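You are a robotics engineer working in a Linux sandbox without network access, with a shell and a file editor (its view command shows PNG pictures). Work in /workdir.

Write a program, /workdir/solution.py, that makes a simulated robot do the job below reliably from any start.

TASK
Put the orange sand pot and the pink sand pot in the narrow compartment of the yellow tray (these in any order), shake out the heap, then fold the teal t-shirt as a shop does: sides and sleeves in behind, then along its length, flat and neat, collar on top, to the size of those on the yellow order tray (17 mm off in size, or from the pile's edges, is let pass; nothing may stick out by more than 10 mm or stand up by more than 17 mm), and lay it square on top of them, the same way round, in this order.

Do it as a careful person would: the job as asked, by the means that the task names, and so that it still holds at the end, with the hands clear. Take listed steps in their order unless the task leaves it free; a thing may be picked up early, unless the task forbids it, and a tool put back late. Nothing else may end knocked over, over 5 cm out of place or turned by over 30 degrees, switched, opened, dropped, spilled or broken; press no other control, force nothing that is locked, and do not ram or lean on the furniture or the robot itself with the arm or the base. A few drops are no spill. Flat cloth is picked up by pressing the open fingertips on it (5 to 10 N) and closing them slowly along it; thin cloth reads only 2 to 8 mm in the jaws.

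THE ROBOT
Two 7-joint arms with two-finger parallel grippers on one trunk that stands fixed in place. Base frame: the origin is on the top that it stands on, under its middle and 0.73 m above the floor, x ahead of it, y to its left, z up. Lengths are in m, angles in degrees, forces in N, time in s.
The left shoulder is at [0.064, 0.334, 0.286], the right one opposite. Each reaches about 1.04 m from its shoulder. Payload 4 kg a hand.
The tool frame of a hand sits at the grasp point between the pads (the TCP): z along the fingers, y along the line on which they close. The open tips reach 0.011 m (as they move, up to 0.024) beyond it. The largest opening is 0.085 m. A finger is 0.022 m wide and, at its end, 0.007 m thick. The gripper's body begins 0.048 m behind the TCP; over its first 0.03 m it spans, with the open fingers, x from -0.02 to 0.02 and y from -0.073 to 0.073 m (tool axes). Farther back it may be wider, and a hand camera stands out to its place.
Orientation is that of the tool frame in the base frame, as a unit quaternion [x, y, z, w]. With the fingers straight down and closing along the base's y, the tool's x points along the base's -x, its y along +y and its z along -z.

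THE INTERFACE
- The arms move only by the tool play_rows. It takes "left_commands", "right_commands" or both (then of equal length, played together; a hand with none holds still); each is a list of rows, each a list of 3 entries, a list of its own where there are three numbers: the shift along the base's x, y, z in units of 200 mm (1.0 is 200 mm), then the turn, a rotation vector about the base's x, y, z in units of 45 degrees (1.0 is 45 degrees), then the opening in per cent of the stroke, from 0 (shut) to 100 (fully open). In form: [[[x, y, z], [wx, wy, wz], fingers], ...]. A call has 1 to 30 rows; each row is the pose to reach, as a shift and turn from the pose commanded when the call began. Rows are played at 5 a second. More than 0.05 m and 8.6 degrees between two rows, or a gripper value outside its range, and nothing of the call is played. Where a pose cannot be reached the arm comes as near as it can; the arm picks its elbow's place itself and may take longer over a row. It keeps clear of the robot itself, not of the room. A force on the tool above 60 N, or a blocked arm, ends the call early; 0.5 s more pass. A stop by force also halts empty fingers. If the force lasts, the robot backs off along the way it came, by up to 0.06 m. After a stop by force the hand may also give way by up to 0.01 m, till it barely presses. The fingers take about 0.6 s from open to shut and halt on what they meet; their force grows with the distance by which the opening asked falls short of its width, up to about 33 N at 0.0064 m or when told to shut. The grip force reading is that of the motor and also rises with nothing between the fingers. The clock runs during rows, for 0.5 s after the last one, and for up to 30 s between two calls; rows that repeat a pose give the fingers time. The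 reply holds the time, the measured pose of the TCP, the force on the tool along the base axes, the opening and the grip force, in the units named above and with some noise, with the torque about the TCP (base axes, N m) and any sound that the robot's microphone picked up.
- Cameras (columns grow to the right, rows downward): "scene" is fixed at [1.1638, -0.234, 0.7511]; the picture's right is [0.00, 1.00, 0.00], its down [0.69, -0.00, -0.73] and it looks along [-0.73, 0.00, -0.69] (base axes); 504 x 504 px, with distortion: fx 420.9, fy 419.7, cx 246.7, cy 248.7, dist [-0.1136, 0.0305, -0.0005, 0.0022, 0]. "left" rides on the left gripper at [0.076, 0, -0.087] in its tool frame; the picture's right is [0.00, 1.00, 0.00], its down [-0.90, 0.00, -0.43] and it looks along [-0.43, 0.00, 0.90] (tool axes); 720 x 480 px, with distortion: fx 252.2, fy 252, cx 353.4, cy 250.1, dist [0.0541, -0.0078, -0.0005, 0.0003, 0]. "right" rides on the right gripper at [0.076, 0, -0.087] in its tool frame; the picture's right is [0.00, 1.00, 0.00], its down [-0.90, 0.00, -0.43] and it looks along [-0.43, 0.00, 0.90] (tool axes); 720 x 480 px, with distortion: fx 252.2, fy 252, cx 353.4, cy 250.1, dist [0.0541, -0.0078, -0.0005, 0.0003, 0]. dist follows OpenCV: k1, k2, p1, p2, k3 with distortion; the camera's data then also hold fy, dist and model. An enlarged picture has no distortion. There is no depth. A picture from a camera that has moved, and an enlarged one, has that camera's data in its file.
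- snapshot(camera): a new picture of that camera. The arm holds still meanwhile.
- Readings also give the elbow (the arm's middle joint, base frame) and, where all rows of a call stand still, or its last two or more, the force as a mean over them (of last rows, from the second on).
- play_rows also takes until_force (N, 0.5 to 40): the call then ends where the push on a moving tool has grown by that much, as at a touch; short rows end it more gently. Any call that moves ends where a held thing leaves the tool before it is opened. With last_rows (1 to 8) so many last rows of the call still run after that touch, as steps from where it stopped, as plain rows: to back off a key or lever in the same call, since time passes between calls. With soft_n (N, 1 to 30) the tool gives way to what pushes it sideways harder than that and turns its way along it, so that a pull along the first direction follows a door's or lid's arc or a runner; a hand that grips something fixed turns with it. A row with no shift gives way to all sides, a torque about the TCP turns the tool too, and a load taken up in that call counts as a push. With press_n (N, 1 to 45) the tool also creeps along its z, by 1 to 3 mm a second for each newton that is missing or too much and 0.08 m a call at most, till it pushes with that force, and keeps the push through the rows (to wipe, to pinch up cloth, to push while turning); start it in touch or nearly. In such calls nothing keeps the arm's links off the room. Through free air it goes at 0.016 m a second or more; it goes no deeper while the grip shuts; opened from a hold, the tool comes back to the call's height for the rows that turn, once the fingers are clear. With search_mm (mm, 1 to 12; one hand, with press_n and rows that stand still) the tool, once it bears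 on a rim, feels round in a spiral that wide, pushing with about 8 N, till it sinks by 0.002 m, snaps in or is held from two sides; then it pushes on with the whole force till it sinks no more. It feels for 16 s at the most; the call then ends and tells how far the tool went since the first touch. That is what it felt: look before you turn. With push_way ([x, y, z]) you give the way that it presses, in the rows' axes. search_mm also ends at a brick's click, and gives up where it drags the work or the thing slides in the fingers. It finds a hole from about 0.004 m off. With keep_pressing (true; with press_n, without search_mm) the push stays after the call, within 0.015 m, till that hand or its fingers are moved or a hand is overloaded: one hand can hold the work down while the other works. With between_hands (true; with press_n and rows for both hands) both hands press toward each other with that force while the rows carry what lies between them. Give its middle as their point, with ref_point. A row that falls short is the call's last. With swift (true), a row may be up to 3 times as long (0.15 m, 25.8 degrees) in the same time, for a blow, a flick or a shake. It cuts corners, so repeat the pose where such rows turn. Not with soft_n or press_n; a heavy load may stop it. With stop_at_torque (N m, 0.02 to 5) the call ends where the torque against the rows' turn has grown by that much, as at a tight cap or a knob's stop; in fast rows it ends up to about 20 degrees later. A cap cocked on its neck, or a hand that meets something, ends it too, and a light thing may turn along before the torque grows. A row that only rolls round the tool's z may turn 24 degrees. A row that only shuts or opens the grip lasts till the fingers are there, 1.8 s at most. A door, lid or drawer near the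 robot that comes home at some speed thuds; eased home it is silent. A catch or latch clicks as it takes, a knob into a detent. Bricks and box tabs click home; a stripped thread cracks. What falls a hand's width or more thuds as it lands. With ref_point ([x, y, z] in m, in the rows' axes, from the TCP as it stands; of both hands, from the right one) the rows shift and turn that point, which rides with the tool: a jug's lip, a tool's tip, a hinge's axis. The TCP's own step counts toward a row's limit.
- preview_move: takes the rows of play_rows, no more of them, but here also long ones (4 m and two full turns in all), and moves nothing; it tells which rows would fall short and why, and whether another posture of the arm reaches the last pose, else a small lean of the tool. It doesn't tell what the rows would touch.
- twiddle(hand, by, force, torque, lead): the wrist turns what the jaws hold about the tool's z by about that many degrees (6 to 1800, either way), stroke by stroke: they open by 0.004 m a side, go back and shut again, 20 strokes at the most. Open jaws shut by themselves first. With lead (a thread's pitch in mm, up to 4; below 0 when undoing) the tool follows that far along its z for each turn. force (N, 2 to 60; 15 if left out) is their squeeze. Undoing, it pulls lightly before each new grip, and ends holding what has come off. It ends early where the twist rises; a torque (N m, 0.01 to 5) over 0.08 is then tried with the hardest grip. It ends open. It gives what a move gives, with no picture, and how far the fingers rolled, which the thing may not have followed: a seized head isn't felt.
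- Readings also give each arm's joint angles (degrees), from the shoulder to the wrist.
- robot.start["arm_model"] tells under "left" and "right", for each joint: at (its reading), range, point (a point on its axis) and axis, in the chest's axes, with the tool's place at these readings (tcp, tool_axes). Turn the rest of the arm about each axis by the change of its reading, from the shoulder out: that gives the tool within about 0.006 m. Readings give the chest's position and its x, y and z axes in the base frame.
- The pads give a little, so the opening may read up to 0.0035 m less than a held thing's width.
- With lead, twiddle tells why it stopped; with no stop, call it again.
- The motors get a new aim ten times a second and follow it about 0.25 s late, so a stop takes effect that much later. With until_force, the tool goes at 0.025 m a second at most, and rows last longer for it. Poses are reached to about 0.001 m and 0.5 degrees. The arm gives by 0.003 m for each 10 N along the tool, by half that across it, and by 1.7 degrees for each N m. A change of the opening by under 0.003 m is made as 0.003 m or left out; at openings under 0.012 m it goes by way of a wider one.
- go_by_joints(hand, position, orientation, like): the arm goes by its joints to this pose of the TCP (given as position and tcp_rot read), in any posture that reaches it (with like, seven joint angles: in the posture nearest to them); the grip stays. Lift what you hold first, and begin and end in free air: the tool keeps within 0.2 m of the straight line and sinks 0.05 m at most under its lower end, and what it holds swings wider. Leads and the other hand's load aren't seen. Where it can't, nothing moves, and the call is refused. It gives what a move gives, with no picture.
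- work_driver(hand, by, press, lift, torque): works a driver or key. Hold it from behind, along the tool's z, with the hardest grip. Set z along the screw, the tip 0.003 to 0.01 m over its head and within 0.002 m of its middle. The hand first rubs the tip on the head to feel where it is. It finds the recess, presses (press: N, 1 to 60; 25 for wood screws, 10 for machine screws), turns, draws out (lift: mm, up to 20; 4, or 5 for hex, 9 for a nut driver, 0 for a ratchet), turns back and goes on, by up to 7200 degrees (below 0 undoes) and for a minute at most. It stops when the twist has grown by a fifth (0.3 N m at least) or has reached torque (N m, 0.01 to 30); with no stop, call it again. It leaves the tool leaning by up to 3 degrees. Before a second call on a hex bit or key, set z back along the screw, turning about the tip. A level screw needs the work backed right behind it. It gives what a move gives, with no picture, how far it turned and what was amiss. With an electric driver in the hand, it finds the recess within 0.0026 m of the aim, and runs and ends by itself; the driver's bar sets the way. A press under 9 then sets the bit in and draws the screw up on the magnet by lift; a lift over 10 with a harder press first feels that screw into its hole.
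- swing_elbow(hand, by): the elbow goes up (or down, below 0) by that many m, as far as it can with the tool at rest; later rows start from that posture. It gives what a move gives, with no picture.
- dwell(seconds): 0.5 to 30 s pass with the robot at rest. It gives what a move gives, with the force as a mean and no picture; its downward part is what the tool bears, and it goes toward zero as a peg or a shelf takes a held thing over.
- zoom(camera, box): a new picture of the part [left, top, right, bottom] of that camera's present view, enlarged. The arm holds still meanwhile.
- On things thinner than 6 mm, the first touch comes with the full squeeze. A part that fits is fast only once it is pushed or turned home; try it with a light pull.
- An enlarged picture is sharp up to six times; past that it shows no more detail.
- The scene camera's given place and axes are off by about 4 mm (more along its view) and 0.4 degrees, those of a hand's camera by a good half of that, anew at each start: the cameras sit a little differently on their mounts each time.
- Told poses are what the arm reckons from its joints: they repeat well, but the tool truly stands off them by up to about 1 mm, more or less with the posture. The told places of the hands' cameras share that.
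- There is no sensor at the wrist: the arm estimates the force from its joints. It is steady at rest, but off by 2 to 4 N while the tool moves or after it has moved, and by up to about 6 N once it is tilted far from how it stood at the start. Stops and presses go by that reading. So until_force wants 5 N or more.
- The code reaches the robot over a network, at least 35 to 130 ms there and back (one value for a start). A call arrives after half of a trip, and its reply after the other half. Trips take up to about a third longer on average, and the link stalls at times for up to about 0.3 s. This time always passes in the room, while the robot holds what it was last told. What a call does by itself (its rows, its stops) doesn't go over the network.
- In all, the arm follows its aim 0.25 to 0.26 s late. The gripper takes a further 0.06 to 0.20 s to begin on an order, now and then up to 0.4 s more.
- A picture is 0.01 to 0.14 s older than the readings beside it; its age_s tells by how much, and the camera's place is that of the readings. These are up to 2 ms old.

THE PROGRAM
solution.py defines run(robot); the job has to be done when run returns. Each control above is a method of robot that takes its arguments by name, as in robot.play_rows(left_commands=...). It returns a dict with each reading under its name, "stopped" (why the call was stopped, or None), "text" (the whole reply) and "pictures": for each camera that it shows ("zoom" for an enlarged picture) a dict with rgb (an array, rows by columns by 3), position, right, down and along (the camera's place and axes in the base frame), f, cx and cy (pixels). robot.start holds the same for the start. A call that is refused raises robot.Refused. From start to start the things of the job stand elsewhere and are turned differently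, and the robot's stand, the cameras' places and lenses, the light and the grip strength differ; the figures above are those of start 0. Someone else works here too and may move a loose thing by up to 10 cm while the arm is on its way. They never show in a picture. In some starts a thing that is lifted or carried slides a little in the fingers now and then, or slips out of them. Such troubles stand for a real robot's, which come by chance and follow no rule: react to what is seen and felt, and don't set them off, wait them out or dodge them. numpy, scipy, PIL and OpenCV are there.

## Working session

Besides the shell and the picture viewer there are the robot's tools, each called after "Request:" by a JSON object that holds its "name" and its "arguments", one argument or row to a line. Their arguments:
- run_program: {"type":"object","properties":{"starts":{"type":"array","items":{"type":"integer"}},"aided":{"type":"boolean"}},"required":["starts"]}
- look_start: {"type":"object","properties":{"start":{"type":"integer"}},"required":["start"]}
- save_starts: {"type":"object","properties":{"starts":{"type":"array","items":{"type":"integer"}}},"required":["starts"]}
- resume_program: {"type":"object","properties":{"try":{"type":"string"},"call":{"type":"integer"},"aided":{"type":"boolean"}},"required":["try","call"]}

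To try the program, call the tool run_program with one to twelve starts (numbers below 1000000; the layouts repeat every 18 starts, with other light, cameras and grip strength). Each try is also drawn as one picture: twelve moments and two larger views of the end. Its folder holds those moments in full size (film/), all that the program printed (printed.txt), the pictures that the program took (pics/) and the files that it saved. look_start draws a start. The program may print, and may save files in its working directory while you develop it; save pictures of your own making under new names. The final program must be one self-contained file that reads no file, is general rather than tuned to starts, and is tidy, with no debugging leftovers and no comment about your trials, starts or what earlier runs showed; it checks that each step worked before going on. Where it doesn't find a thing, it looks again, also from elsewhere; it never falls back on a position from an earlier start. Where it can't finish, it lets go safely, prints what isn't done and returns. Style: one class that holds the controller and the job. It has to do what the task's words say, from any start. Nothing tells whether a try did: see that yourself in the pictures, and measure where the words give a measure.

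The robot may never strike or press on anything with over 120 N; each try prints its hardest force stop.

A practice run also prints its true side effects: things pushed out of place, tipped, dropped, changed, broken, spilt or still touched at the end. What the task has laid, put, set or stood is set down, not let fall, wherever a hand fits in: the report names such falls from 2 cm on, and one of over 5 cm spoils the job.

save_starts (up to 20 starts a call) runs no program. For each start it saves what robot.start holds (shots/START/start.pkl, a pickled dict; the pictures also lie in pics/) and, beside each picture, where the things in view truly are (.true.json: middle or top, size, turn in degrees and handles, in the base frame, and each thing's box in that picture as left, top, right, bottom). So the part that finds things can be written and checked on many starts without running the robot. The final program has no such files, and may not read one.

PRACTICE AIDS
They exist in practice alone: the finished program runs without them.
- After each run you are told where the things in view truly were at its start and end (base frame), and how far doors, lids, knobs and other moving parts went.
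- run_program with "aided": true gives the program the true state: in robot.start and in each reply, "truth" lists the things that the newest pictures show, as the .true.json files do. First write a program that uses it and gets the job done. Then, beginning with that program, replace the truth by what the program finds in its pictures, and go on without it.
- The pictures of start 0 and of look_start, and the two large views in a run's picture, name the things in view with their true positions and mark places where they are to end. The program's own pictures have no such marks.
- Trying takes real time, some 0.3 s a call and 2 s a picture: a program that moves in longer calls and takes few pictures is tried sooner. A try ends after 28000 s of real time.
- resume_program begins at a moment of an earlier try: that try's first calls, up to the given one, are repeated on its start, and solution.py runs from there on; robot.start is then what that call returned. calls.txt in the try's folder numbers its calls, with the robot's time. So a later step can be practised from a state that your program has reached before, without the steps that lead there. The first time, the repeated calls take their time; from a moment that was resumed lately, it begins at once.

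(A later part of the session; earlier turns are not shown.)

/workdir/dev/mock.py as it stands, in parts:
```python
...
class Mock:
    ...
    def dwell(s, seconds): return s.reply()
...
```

```bash
cd /workdir/dev; cat tray.py; cat real.py; cat res.py; sed -n 300,318p main.py; cat hm.py; cat tab.py; cat ids.py
```

```text
    # ---------------------------------------------------------------- tray and pots

    @staticmethod
    def blueness(view):
        return np.where(view.sum(-1) > 10, view[..., 2] / (view[..., 0] + 1), 1)

    @staticmethod
    def box(points, way):
        """Middle and size of the box round some points, along a way and across it."""
        local = points / way
        low, high = (complex(f(local.real), f(local.imag)) for f in (np.min, np.max))
        return (low + high) / 2 * way, high - low + CELL * (0.5 + 0.5j)

    def tray_in(self, picture):
        """The tray and the pile on it, if a picture shows all of both."""
        view = self.top_view(picture, TRAY_RIM)
        tray = self.largest((self.blueness(view) < 0.72).astype(np.uint8))
        top = self.teal(self.top_view(picture, PILE_EDGE)) & cv2.dilate(tray, disc(3))
        pile = self.largest(top)
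        if pile.sum() * CELL ** 2 < 0.02 or (cv2.dilate(tray, disc(1)) & (view.sum(-1) <= 10)).any():
            return None
        corners = places(cv2.boxPoints(cv2.minAreaRect(cv2.findNonZero(tray))))
        way = unit(max(corners[1:3] - corners[:2], key=abs))
        middle, size = self.box(places(cv2.findNonZero(tray)), way)
        at, extent = self.box(places(cv2.findNonZero(pile)), way)
        way *= np.sign(((at - middle) / way).real)
        printed = places(cv2.findNonZero(pile & (1 - top))).mean()
        return (SimpleNamespace(at=middle, way=way, size=size, near=corners.real.min(),
                                narrow=middle - way * (size.real / 2 - NARROW_FROM_END)),
                SimpleNamespace(at=at, size=extent, top=PILE_TOP, collar=way * np.sign(((at - printed) / way).real)))

    def lids_in(self, picture):
        """Where a picture shows the white lids of upright pots."""
        view = self.top_view(picture, POT)
        blue, seen = self.blueness(view), view[..., 0] > 10
        white = (blue > 1.22) & (blue < 1.85) & (view[..., 0] > 0.45 * np.median(view[..., 0][seen]))
        radius = np.hypot(*np.mgrid[-16:17, -16:17]) * CELL / (POT / 2)
        core, lid, round_it = (cv2.filter2D(mask.astype(np.float32), -1, part / part.sum()) for mask, part in (
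            (white, radius < 0.85), (white, radius < 1.1), (white | ~seen, (radius > 1.2) & (radius < 1.45))))
        count, patches = cv2.connectedComponents(((core > 0.93) & (round_it < 0.4)).astype(np.uint8))
        fits = [(lid - 0.5 * round_it) * (patches == k) for k in range(1, count)]
        return [places(np.argwhere(fit > fit.max() - 0.04)[:, ::-1]).mean() for fit in fits]

    def see_tray(self):
        """Find the tray and the pile, looking again from elsewhere if need be. Gives the picture."""
        for at in (self.tray.at - 0.05 if self.tray else 0.69 - 0.16j, 0.6 - 0.2j, 0.72 - 0.02j, 0.55 + 0.1j):
            picture = self.look('right', at, 0.40, 10)
            found = self.tray_in(picture)
            if found:
                self.tray, self.pile = found
                return picture
        raise Failed('the yellow tray with its pile is nowhere to be seen')

    def stowed(self, lid):
        local = (lid - self.tray.narrow) / self.tray.way
        return abs(local.real) < NARROW_FROM_END - 0.02 and abs(local.imag) < self.tray.size.imag / 2 - 0.015

    def put_pots(self):
        for attempt in range(10):
            lids = self.lids_in(self.see_tray())
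            stowed = [lid for lid in lids if self.stowed(lid)]
            if len(stowed) == 2:
                return
            loose = [lid for lid in lids if not self.stowed(lid)]
            for at in (0.48 - 0.2j, 0.5 - 0.36j, 0.45 + 0.1j):
                loose = loose or [lid for lid in self.lids_in(self.look('right', at)) if not self.stowed(lid)]
            if not loose:
                raise Failed('a sand pot is nowhere to be seen')
            inward = 1j * self.tray.way * np.sign((1j * self.tray.way).real)
            mouth = self.tray.narrow - inward * (self.tray.size.imag / 2 + POT)
            slot = self.tray.narrow + inward * 0.045 * (-1 if any(((lid - self.tray.narrow) / inward).real > 0 for lid in stowed) else 1)
            if self.take_pot(min(loose, key=lambda lid: abs(lid - mouth)), inward):
                self.set_pot(mouth, slot, inward)
        raise Failed('the sand pots are not both in the narrow compartment')

    def take_pot(self, at, closing):
        """Come down round a pot in steps, making sure after each that it still stands there."""
        yaw = degrees(closing) + 90
        for z, leeway in ((0.12, 0.05), (POT + 0.012, 0.01), (0.011, 0.008)):
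            self.move({'right': dict(at=at, z=z, yaw=yaw, grip=90)}, **(dict(until_force=7) if z < POT else dict(rest=1)))
            if self.now['stopped']:
                break
            lids = sorted(self.lids_in(self.picture('right', 0.6)), key=lambda lid: abs(lid - at))
            if not lids or abs(lids[0] - at) > leeway or self.stowed(lids[0]):
                break
            at = lids[0]
            if z > 0.1 and len(lids) > 1 and abs(lids[1] - at) < 0.11 and not self.stowed(lids[1]):
                yaw = (degrees(lids[1] - at) - 45) % 180 + 45
        else:
            self.move({'right': dict(grip=0)})
            if abs(self.now['right_finger_gap'] - POT) < 0.006:
                return True
            self.move({'right': dict(grip=90)})
        self.move({'right': dict(z=0.12)})
        return False

    def set_pot(self, mouth, slot, along):
        """Carry the pot just clear of the rim into the compartment, and set it down."""
        grasp = self.pose('right')[1].real
        self.move({'right': dict(z=grasp + 0.006)}, {'right': dict(at=mouth, z=grasp + 0.008, yaw=degrees(along) + 90)},
                  {'right': dict(z=grasp + TRAY_RIM + 0.009)}, step=0.03)
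        if self.now['right_finger_gap'] > POT / 2:
            self.move({'right': dict(at=slot)}, step=0.03)
        if self.now['right_finger_gap'] > POT / 2:
            self.move({'right': dict(z=grasp + TRAY_FLOOR - 0.001)}, until_force=15)
        self.move({'right': dict(grip=72)})
        self.move({'right': dict(z=0.12)})

def run(robot):
    import traceback
    s = Dev(robot)
    me = IDS[tuple(s.thing('orange sand pot')['centre'][:2])]
    s.V = variant(me); s.log(me, s.V)
    try:
        s.ready('right', 180); s.ready('left', 90)
        s.put_pots(); s.log('POTS DONE', s.tray, s.pile)
        shirt, fit = s.spread(); s.log('SPREAD DONE')
        s.fold(shirt, fit); s.log('PILE DONE')
        s.final('laid'); s.pat(); s.final('patted')
    except Exception:
        s.say(traceback.format_exc()[-300:])
    s.say('done')

def run(robot):
    import traceback
    pics = {c: robot.snapshot(camera=c)['pictures'][c] for c in ('left', 'right', 'scene')}
    start = dict(robot.dwell(seconds=0.5), pictures=pics)
    class R:
        def __getattr__(s, k): return start if k == 'start' else getattr(robot, k)
    s = Dev(R())
    s.V = dict(BASE); s.log(0, s.V)
    s.grip = {h: 100.0 if start[h + '_finger_gap'] > 0.08 else 40.0 for h in SIDE}
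    try:
        STEPS(s)
    except Exception:
        s.say(traceback.format_exc()[-400:])
    s.say('done')

def STEPS(s):
    s.pile = SimpleNamespace(at=0.686 - 0.127j, collar=np.exp(1j * np.radians(92)), size=0.222 + 0.184j, top=0.046)
    strip = s.see_strip('left', STRIP_TOP - 0.25j)
    s.fold_length(strip)
    pack = s.see_strip('right', STRIP_TOP - 0.47j)
    s.side_view(pack.top + pack.down * 0.11, 0.02, 0.16)

        def overlap(fit):
            drawn = self.silhouette(fit, cloth.shape, 2 * CELL)
            both, total, missing = (cv2.countNonZero(m) for m in (drawn & cloth, drawn, drawn & bare))
            return both / (area + missing + 0.3 * (total - both - missing))

        def refine(fit):
            fit, best = np.array(fit), overlap(fit)
            axes = np.eye(len(fit))[:5] * np.array([1, 1, 5, 5, 1, 0, 0])[:len(fit)]
            ways = list(axes) + [a + sign * b for i, a in enumerate(axes) for b in axes[:i] for sign in (1, -1)]
            for step in (0.012, 0.005, 0.002):
                before = 0
                while best > before:
                    before = best
                    for way in ways:
                        for trial in (fit + step * way, fit - step * way):
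                            score = overlap(trial)
                            if score > best:
                                fit, best = trial, score
# stereo height maps of the final views: python3 hm.py 013 5,2 "[(-4,-3),(-2,-1)]" cols
import sys,glob,cv2,json,numpy as np,re
res=0.001
def view(f,X,z):
    c=json.load(open(f[:-3]+'json')); r=np.stack([X.real,X.imag,0*X.real+z],-1)-c['position']; d=r@c['along']
    return cv2.remap(cache.setdefault(f,cv2.imread(f).astype('f')),(c['cx']+c['f']*(r@c['right'])/d).astype('f'),(c['cy']+c['f']*(r@c['down'])/d).astype('f'),cv2.INTER_CUBIC)
cache={}
def heights(fs,X,zs):
    cost=[]
    for z in zs:
        vs=[]
        for f in fs:
            g=np.log(view(f,X,z).sum(-1).clip(1)+10); g=cv2.GaussianBlur(g,(0,0),1.0)-cv2.GaussianBlur(g,(0,0),4)
            vs.append(g/np.sqrt(cv2.GaussianBlur(g*g,(0,0),4)+1e-6))
        cost.append(cv2.GaussianBlur(np.var(vs,0).astype('f'),(0,0),5))
    cost=np.array(cost); return zs[cost.argmin(0)],cost.min(0)
if __name__=='__main__':
    run,ks,sl,n=sys.argv[1],sys.argv[2].split(','),sys.argv[3],int(sys.argv[4]); ims=[]
    for k in ks:
        D=f'/workdir/runs/{run}_start{k}'
        fs=[f for f in sorted(glob.glob(D+'/pics/*_zoom.png')) if json.load(open(f[:-3]+'json'))['position'][2]<0.6]
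        m=re.search(r'at=np.complex128\(([^)]*)\), size=[^,]*, top.*?collar=np.complex128\(([^)]*)\)',open(D+'/log.txt').read())
        at,c=complex(m[1]),complex(m[2])
        a,b=np.meshgrid(np.arange(-.13,.13,res),np.arange(-.15,.15,res),indexing='ij'); X=at+c*(b-1j*a)
        for g in eval(sl):
            G=[fs[i] for i in g]; Z,C=heights(G,X,np.arange(0.0,0.095,0.001))
            im=view(G[-1],X,0.06); im=cv2.convertScaleAbs(im,alpha=190/np.percentile(im[...,2],90))
            hm=cv2.applyColorMap(np.clip((Z-0.046)/0.04*255,0,255).astype('B'),cv2.COLORMAP_TURBO)
            for i in (im,hm): cv2.rectangle(i,(150-114,130-94),(150+114,130+94),(0,0,255),1)
            cv2.putText(im,f'{k} med {np.median(Z[50:210,50:250]):.3f}',(3,14),0,0.45,(0,0,255),1); ims.append(np.hstack([im,hm]))
    while len(ims)%n: ims.append(ims[0]*0)
    cv2.imwrite('/tmp/m.png',np.vstack([np.hstack(ims[i:i+n]) for i in range(0,len(ims),n)]))
import sys,re,glob,numpy as np
keys=sys.argv[2].split(',')
for run in sys.argv[1].split(','):
  for D in sorted(glob.glob(f'/workdir/runs/{run}_start*'),key=lambda d:int(d.split('start')[1])):
    L=open(D+'/log.txt').read().split('\n')
    V=eval(L[0][L[0].index('{'):]); t=None; S=[]
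    for l in L:
        if '] truth' in l: t=eval(l[l.index('{'):l.rindex('}')+1])
        if '] strip' in l:
            m=re.search(r'strip \((.*?)\) (\S+) len (\S+) widths (.*)',l); top=complex(m[1]); d=np.exp(1j*np.radians(float(m[2]))); w=eval(m[4])
            S.append((float(m[3]),w,t['top_z'],[((complex(*p[:2])-top)/d,p[2]) for p in t['own_corners']]))
    if len(S)<3: continue
    P=[s for s in S if s[0]<0.28]
    if not P: continue
    a,p=S[0],P[0]; b=S[S.index(p)-1]
    print(D[14:].replace('_start','/').ljust(7),' '.join(str(V.get(k)) for k in keys),f'| W0 {a[1][1]*1e3:.0f} {a[1][6]*1e3:.0f} {a[1][-1]*1e3:.0f} tuck {1e3*(a[0]-b[0]):.0f} | L {p[0]*1e3:.0f} W {max(p[1])*1e3:.0f} {p[1][-1]*1e3:.0f} top {p[2]*1e3:.0f} |',' '.join(f'({1e3*q.real:.0f},{1e3*q.imag:.0f},{1e3*z:.0f})' for q,z in p[3]))
IDS = {(0.52, -0.274): 0, (0.499, -0.229): 1, (0.507, -0.277): 2, (0.491, -0.239): 3, (0.517, -0.236): 4, (0.506, -0.22): 5, (0.518, -0.224): 6, (0.5, -0.242): 7, (0.523, -0.281): 8, (0.502, -0.249): 9, (0.504, -0.277): 10, (0.512, -0.262): 11, (0.513, -0.247): 12, (0.496, -0.266): 13, (0.5, -0.237): 14, (0.496, -0.276): 15, (0.5, -0.282): 16, (0.522, -0.239): 17}
```

```bash
cd /workdir/dev; ls ../runs/016_start7 ../runs/016_start7/pics | head -80; grep -n "BASE\|variant" -A8 ../runs/016_start7/solution.py | tail -40; cat sv3.py sm.py vm.py rv.py
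```

```text
../runs/016_start7:
calls.txt
film
film.png
log.txt
pics
printed.txt
solution.py
v01.png
v02.png
v03.png
v04.png
v05.png
v06.png
v07.png
v08.png
v09.png
v10.png
v11.png

../runs/016_start7/pics:
000_left.json
000_left.png
000_right.json
000_right.png
000_scene.json
000_scene.png
007_zoom.json
007_zoom.png
009_zoom.json
009_zoom.png
011_zoom.json
011_zoom.png
014_zoom.json
014_zoom.png
025_zoom.json
025_zoom.png
027_zoom.json
027_zoom.png
029_zoom.json
029_zoom.png
032_zoom.json
032_zoom.png
043_zoom.json
043_zoom.png
046_zoom.json
046_zoom.png
060_zoom.json
060_zoom.png
077_zoom.json
077_zoom.png
095_zoom.json
095_zoom.png
112_zoom.json
112_zoom.png
128_zoom.json
128_zoom.png
129_zoom.json
129_zoom.png
143_zoom.json
143_zoom.png
152_zoom.json
152_zoom.png
159_zoom.json
159_zoom.png
163_zoom.json
163_zoom.png
164_zoom.json
164_zoom.png
173_zoom.json
173_zoom.png
178_zoom.json
178_zoom.png
190_zoom.json
190_zoom.png
193_zoom.json
193_zoom.png
194_zoom.json
194_zoom.png
199_zoom.json
955:def variant(me):
956-    i = ORDER.index(me) if me in ORDER else me % 12
957-    narrow, line = [((0.066, 0.078), (0.004, 0.003)), ((0.058, 0.074), (0.008, 0.006))][i % 2]
958-    high, drag, cut = [(0.135, 0.015, 0.008), (0.14, 0.02, 0.008), (0.135, 0.025, 0.012)][i % 3]
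959-    depth, carry, in3, past = [(0.07, 65, 0.028, 0.025), (0.075, 70, 0.026, 0.02), (0.072, 80, 0.026, 0.035)][i // 4]
960-    press, inset, g4, lift = [(0, 0.022, 40, 0.025), (0, 0.010, 40, 0.03), (3, 0.035, 0, 0), (0, 0.018, 28, 0.02), (0, 0.012, 50, 0.04), (5, 0.04, 40, 0)][i % 6]
961-    return dict(rounds=8, open=0.024, narrow=narrow, line=line, taut=True, dip=-0.012, in1=0.025, d1=0.085, g1=55, tilts=(10, 25, 25, 20),
962-                in2=0.02, high=high, drag=drag, cut=cut, carry=carry, depth=depth, in3=in3, past=past, stretch=0.0, span=0.13, press=press, inset=inset, g4=g4, lift=lift)
963-ORDER = [0, 1, 4, 5, 6, 11, 14, 16, 2, 3, 7, 8]
--
969:    s.V = variant(me); s.log(me, s.V)
970-    try:
971-        s.ready('right', 180); s.ready('left', 90)
972-        s.put_pots(); s.log('POTS DONE', s.tray, s.pile)
973-        shirt, fit = s.spread(); s.log('SPREAD DONE')
974-        s.fold(shirt, fit); s.log('PILE DONE')
975-        s.final('laid'); s.pat(); s.final('patted')
976-    except Exception:
977-        s.say(traceback.format_exc()[-300:])
# scene zooms, per start in a block: python3 sv3.py 015 0,1 H "[-5,-4]" cols
import cv2,glob,numpy as np,json,sys
run,ks,H,sl,n=sys.argv[1],sys.argv[2].split(','),int(sys.argv[3]),eval(sys.argv[4]),int(sys.argv[5]); rows=[]
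for k in ks:
    fs=[f for f in sorted(glob.glob(f'/workdir/runs/{run}_start{k}/pics/*_zoom.png')) if json.load(open(f[:-3]+'json'))['position'][2]>0.6]
    ims=[cv2.resize(cv2.imread(fs[i]),(H,H),interpolation=cv2.INTER_AREA) if len(fs)>=abs(i) else np.zeros((H,H,3),'B') for i in sl]
    cv2.putText(ims[0],str(k),(3,18),0,0.7,(0,255,255),2); rows.append(np.hstack(ims))
while len(rows)%n: rows.append(rows[0]*0)
cv2.imwrite('/tmp/m.png',np.vstack([np.hstack(rows[i:i+n]) for i in range(0,len(rows),n)]))
import sys,re,ast,glob,numpy as np
run=sys.argv[1]; keys=sys.argv[3].split(',') if len(sys.argv)>3 else []
for k in sys.argv[2].split(','):
    L=open(f'/workdir/runs/{run}_start{k}/log.txt').read().split('\n')
    V=eval(L[0][L[0].index('{'):])
    print('==',k,{a:V[a] for a in keys},''.join(l.split()[-1][0] for l in L if '] pass' in l),[l[:140] for l in L if 'SHORT' in l or 'slipped' in l][:2])
    t=None
    for l in L:
        if '] truth' in l:
            t=eval(l[l.index('{'):l.rindex('}')+1]); t['z']=l.split()[-1]
        if '] strip' in l:
            m=re.search(r'strip \((.*?)\) (\S+) len (\S+) widths (.*)',l); top=complex(m[1]); d=np.exp(1j*np.radians(float(m[2]))); w=eval(m[4])
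            c=[((complex(*p[:2])-top)/d,p[2]) for p in t['own_corners']]
            print(f'   L {m[3]} W {min(w)}-{max(w)} top {t["top_z"]} mean {t["z"]} hem/sleeve',' '.join(f'({1e3*a.real:.0f},{1e3*a.imag:.0f},{1e3*z:.0f})' for a,z in c))
import sys,glob,cv2,numpy as np
run=sys.argv[1]; ks=sys.argv[2].split(','); H=int(sys.argv[3]) if len(sys.argv)>3 else 200
skip=sys.argv[4] if len(sys.argv)>4 else ''
W=1900; rows=[]
for k in ks:
    fs=sorted(glob.glob(f'/workdir/runs/{run}_start{k}/v*.png'))
    if skip: fs=eval('fs['+skip+']')
    ims=[]
    for f in fs:
        im=cv2.imread(f); im=cv2.resize(im,(int(im.shape[1]*H/im.shape[0]),H),interpolation=cv2.INTER_AREA)
        cv2.putText(im,f'{k}:{f[-6:-4]}',(3,H-4),0,0.45,(0,255,255),1); ims.append(im)
    cur=[]
    for im in ims:
        if sum(i.shape[1] for i in cur)+im.shape[1]>W: rows.append(np.hstack(cur)); cur=[]
        cur.append(im)
    if cur: rows.append(np.hstack(cur))
W=max(r.shape[1] for r in rows)
cv2.imwrite('/tmp/m.png',np.vstack([np.pad(r,((0,2),(0,W-r.shape[1]),(0,0))) for r in rows]))
# all zooms of a resumed run: python3 rv.py 017_start7 H cols [slice]
import sys,glob,cv2,numpy as np
D='/workdir/runs/'+sys.argv[1]; H=int(sys.argv[2]); n=int(sys.argv[3])
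fs=sorted(glob.glob(D+'/pics/*_zoom.png'))
if len(sys.argv)>4: fs=eval('fs['+sys.argv[4]+']')
ims=[cv2.imread(f) for f in fs]; ims=[cv2.resize(i,(int(i.shape[1]*H/i.shape[0]),H),interpolation=cv2.INTER_AREA) for i in ims]
rows=[np.hstack(ims[i:i+n]) for i in range(0,len(ims),n)]; W=max(r.shape[1] for r in rows)
cv2.imwrite('/tmp/m.png',np.vstack([np.pad(r,((0,2),(0,W-r.shape[1]),(0,0))) for r in rows]))
```

```bash
cd /workdir/dev; python3 hm.py 016 0,1,4,5,6,11,14,16,2,3,7,8 "[(-2,-1)]" 3; grep -h "patted\|laid" ../runs/016_start*/log.txt | cut -c1-700 | head -6; python3 tab.py 016 narrow,high,depth,carry
```

```text
[349.2 3059s] laid {'name': 'teal t-shirt', 'centre': [0.733, -0.142, 0.056], 'corners': [[0.849, -0.037, 0.062], [0.685, -0.01, 0.037], [0.616, -0.223, 0.028], [0.783, -0.242, 0.049]], 'top_z': 0.083, 'own_corners': [[0.737, -0.062, 0.051], [0.629, -0.205, 0.019], [0.731, -0.075, 0.063], [0.8, -0.103, 0.049]], 'lies_open': 0.29, 'neck': [0.771, -0.016, 0.047]}
[362.7 3127s] patted {'name': 'teal t-shirt', 'centre': [0.732, -0.142, 0.056], 'corners': [[0.848, -0.037, 0.062], [0.685, -0.009, 0.034], [0.616, -0.223, 0.028], [0.783, -0.242, 0.048]], 'top_z': 0.081, 'own_corners': [[0.737, -0.062, 0.051], [0.629, -0.205, 0.019], [0.73, -0.075, 0.062], [0.8, -0.103, 0.049]], 'lies_open': 0.3, 'neck': [0.771, -0.016, 0.047]}
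[386.4 3384s] laid {'name': 'teal t-shirt', 'centre': [0.702, -0.138, 0.058], 'corners': [[0.811, -0.033, 0.055], [0.638, -0.01, 0.05], [0.599, -0.189, 0.063], [0.791, -0.226, 0.056]], 'top_z': 0.085, 'own_corners': [[0.682, -0.047, 0.056], [0.631, -0.184, 0.04], [0.707, -0.085, 0.069], [0.75, -0.061, 0.047]], 'lies_open': 0.31, 'neck': [0.757, -0.027, 0.047]}
[400.6 3429s] patted {'name': 'teal t-shirt', 'centre': [0.701, -0.138, 0.058], 'corners': [[0.811, -0.033, 0.054], [0.638, -0.009, 0.049], [0.597, -0.189, 0.06], [0.791, -0.225, 0.057]], 'top_z': 0.082, 'own_corners': [[0.681, -0.046, 0.056], [0.631, -0.184, 0.04], [0.708, -0.084, 0.067], [0.75, -0.061, 0.047]], 'lies_open': 0.31, 'neck': [0.757, -0.027, 0.047]}
[340.4 2961s] laid {'name': 'teal t-shirt', 'centre': [0.723, -0.127, 0.059], 'corners': [[0.844, -0.065, 0.04], [0.627, -0.027, 0.056], [0.624, -0.202, 0.051], [0.788, -0.242, 0.054]], 'top_z': 0.088, 'own_corners': [[0.676, -0.064, 0.067], [0.826, -0.078, 0.064], [0.704, -0.085, 0.072], [0.749, -0.052, 0.053]], 'lies_open': 0.28, 'neck': [0.74, -0.039, 0.053]}
[356.7 3059s] patted {'name': 'teal t-shirt', 'centre': [0.723, -0.127, 0.058], 'corners': [[0.845, -0.065, 0.04], [0.626, -0.025, 0.052], [0.624, -0.202, 0.051], [0.788, -0.242, 0.054]], 'top_z': 0.087, 'own_corners': [[0.675, -0.063, 0.065], [0.826, -0.077, 0.063], [0.703, -0.084, 0.069], [0.749, -0.051, 0.052]], 'lies_open': 0.28, 'neck': [0.738, -0.038, 0.052]}
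016/0   (0.066, 0.078) 0.135 0.07 65 | W0 164 166 178 tuck 78 | L 235 W 197 177 top 40 | (60,-26,12) (93,55,19) (77,-29,21) (91,43,21)
016/1   (0.058, 0.074) 0.14 0.07 65 | W0 178 174 190 tuck 80 | L 241 W 208 205 top 38 | (53,-41,17) (99,79,19) (84,-19,31) (62,28,3)
016/2   (0.066, 0.078) 0.135 0.072 80 | W0 164 168 154 tuck 84 | L 226 W 203 173 top 43 | (52,-46,13) (85,33,21) (65,2,23) (54,28,5)
016/3   (0.058, 0.074) 0.135 0.072 80 | W0 172 176 188 tuck 93 | L 226 W 222 188 top 44 | (67,-39,17) (71,55,13) (83,-28,26) (42,9,2)
016/4   (0.066, 0.078) 0.135 0.07 65 | W0 178 186 168 tuck 75 | L 236 W 214 200 top 45 | (98,-25,25) (85,49,22) (93,-16,26) (100,9,15)
016/5   (0.058, 0.074) 0.135 0.07 65 | W0 170 174 170 tuck 77 | L 226 W 202 188 top 42 | (63,-45,18) (97,35,19) (105,-38,22) (60,33,6)
016/6   (0.066, 0.078) 0.14 0.075 70 | W0 168 170 166 tuck 75 | L 232 W 193 179 top 39 | (60,-44,19) (105,61,22) (112,-46,32) (88,52,21)
016/7   (0.066, 0.078) 0.14 0.072 80 | W0 168 170 154 tuck 83 | L 220 W 192 174 top 47 | (72,-73,10) (80,23,12) (78,-61,32) (63,30,8)
016/8   (0.058, 0.074) 0.135 0.072 80 | W0 174 178 180 tuck 80 | L 218 W 211 191 top 45 | (63,-61,12) (71,51,22) (63,-26,17) (71,35,17)
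016/11  (0.058, 0.074) 0.135 0.075 70 | W0 168 168 164 tuck 58 | L 225 W 215 173 top 42 | (55,-53,21) (81,99,13) (77,-25,29) (41,20,5)
016/14  (0.066, 0.078) 0.135 0.075 70 | W0 170 170 182 tuck 80 | L 224 W 208 186 top 40 | (58,-54,16) (60,53,17) (86,-18,32) (82,23,19)
016/16  (0.058, 0.074) 0.14 0.075 70 | W0 178 178 164 tuck 81 | L 222 W 210 188 top 42 | (54,-42,13) (59,60,15) (78,-6,30) (77,23,16)
```

View /tmp/m.png

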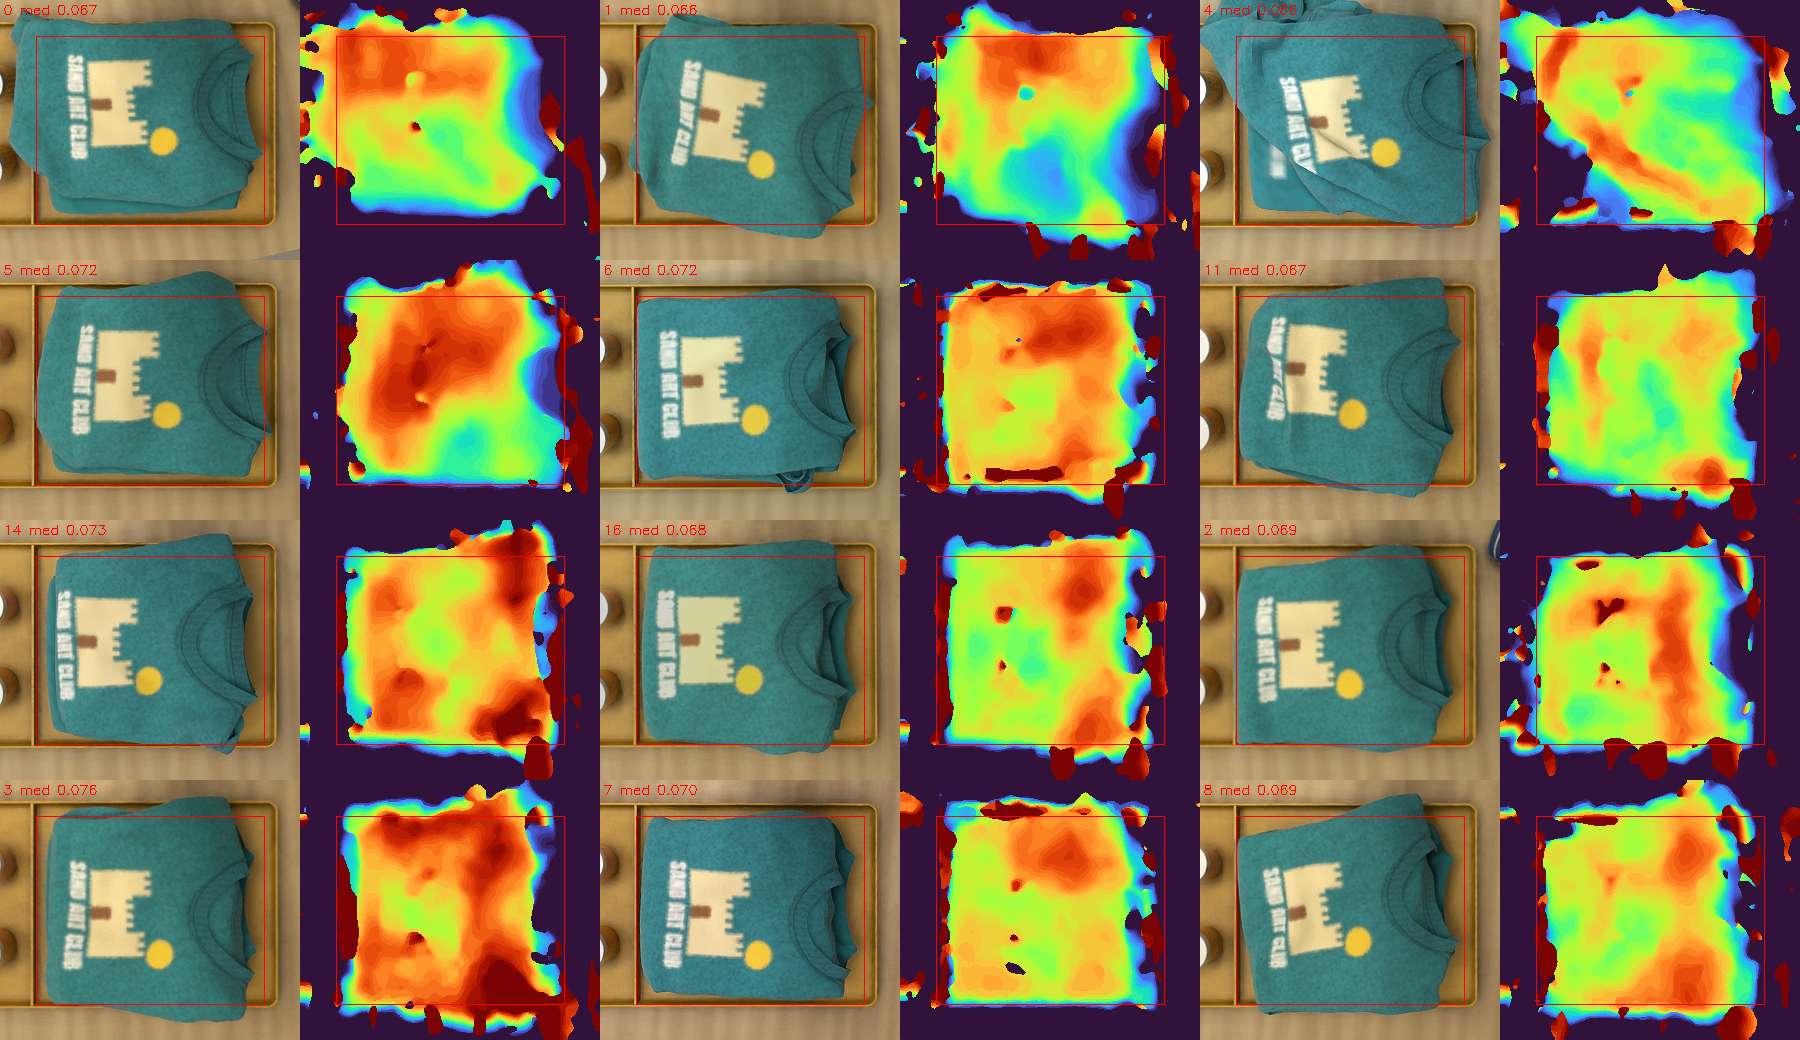

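```bash
cd /workdir/dev; for k in 7 6 0; do grep -h "DONE\|\] pass\|\] strip\|done" ../runs/016_start$k/log.txt | cut -c1-70; echo; done; nproc; free -g | head -2
cp ../solution.py /workdir/tmp/sol_019.py
cat > ../solution.py <<'E'
import time
def run(robot):
    print('begin', time.time())
    for i in range(2): robot.dwell(seconds=1)
    print('end', time.time())
E
```

```text
[54.6 76s] POTS DONE namespace(at=np.complex128(0.6860890643786682-0.1
[106.2 638s] pass hem
[140.6 928s] pass shoulders
[175.6 1215s] SPREAD DONE
[213.7 1527s] strip (0.386+0.358j) -88.6 len 0.443 widths [0.168, 0.16
[251.0 1862s] strip (0.391+0.273j) -89.6 len 0.36 widths [0.168, 0.166
[288.4 2379s] strip (0.392-0.043j) -90.3 len 0.22 widths [0.192, 0.19,
[334.8 3219s] PILE DONE
[358.8 3305s] done

[68.9 94s] POTS DONE namespace(at=np.complex128(0.7750000000000001-0.1
[125.5 714s] pass hem
[125.5 714s] pass shoulders
[168.8 1030s] pass hem
[203.7 1309s] pass shoulders
[243.3 1655s] SPREAD DONE
[280.6 1962s] strip (0.394+0.365j) -89.8 len 0.44 widths [0.168, 0.168
[317.2 2299s] strip (0.382+0.281j) -88.1 len 0.365 widths [0.168, 0.16
[354.8 2830s] strip (0.381-0.035j) -85.6 len 0.232 widths [0.175, 0.19
[400.3 3396s] PILE DONE
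[423.4 3463s] done

[56.4 73s] POTS DONE namespace(at=np.complex128(0.7608841094366614-0.1
[108.6 689s] pass hem
[145.7 967s] pass shoulders
[184.8 1300s] SPREAD DONE
[223.6 1627s] strip (0.395+0.357j) -90.3 len 0.441 widths [0.164, 0.16
[257.2 1846s] strip (0.386+0.276j) -88.8 len 0.363 widths [0.162, 0.16
[295.7 2192s] strip (0.373-0.034j) -84.4 len 0.235 widths [0.181, 0.18
[341.9 3046s] PILE DONE
[362.7 3128s] done

2
               total        used        free      shared  buff/cache   available
Mem:               3           0           3           0           0           3
```

Request:
{"name": "run_program", "arguments": {
  "starts": [0]
}}

```text
start 0: the program ran to its end; ended at 3 s after 2 calls; force stops 0; side effects: none; picture: runs/020_start0/film.png
truly, at the start (base frame, m): orange sand pot middle [0.52, -0.274, 0.022], turned -11.0 degrees; narrow compartment of the yellow tray top [0.73, -0.289, 0.004], turned -13.0 degrees; pink sand pot middle [0.506, -0.153, 0.022], turned -1.0 degrees; teal t-shirt middle [0.235, -0.159, 0.032], its own corners (two of the hem, then the upper outer ends) [[0.239, -0.238, 0.001], [0.23, -0.166, 0.001], [0.333, -0.11, 0.001], [0.158, -0.214, 0.001]], the middle of its top edge [0.257, -0.075, 0.005], 20% lying open
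truly, at the end (base frame, m): orange sand pot middle [0.52, -0.274, 0.022], turned -11.0 degrees; narrow compartment of the yellow tray top [0.73, -0.289, 0.004], turned -13.0 degrees; pink sand pot middle [0.506, -0.153, 0.022], turned -1.0 degrees; teal t-shirt middle [0.235, -0.159, 0.032], its own corners (two of the hem, then the upper outer ends) [[0.239, -0.238, 0.001], [0.23, -0.166, 0.001], [0.333, -0.11, 0.001], [0.158, -0.214, 0.001]], the middle of its top edge [0.257, -0.075, 0.005], 20% lying open
begin 1798308004.122598
end 1798308006.6049564
```

Request:
{"name": "run_program", "arguments": {
  "starts": [0]
}}

```text
start 0: the program ran to its end; ended at 3 s after 2 calls; force stops 0; side effects: none; picture: runs/021_start0/film.png
truly, at the start (base frame, m): orange sand pot middle [0.52, -0.274, 0.022], turned -11.0 degrees; narrow compartment of the yellow tray top [0.73, -0.289, 0.004], turned -13.0 degrees; pink sand pot middle [0.506, -0.153, 0.022], turned -1.0 degrees; teal t-shirt middle [0.235, -0.159, 0.032], its own corners (two of the hem, then the upper outer ends) [[0.239, -0.238, 0.001], [0.23, -0.166, 0.001], [0.333, -0.11, 0.001], [0.158, -0.214, 0.001]], the middle of its top edge [0.257, -0.075, 0.005], 20% lying open
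truly, at the end (base frame, m): orange sand pot middle [0.52, -0.274, 0.022], turned -11.0 degrees; narrow compartment of the yellow tray top [0.73, -0.289, 0.004], turned -13.0 degrees; pink sand pot middle [0.506, -0.153, 0.022], turned -1.0 degrees; teal t-shirt middle [0.235, -0.159, 0.032], its own corners (two of the hem, then the upper outer ends) [[0.239, -0.238, 0.001], [0.23, -0.166, 0.001], [0.333, -0.11, 0.001], [0.158, -0.214, 0.001]], the middle of its top edge [0.257, -0.075, 0.005], 20% lying open
begin 1798308050.059299
end 1798308054.1492755
```

```bash
cd /workdir/dev; cp /workdir/tmp/sol_019.py ../solution.py; python3 sv3.py 016 6,7,14,16 310 "[1,2,3,4,5,6]" 1; cp /tmp/m.png /tmp/a.png; python3 vm.py 016 6,7,14,16,11,8 250 -5:
```

```text
(no output)
```

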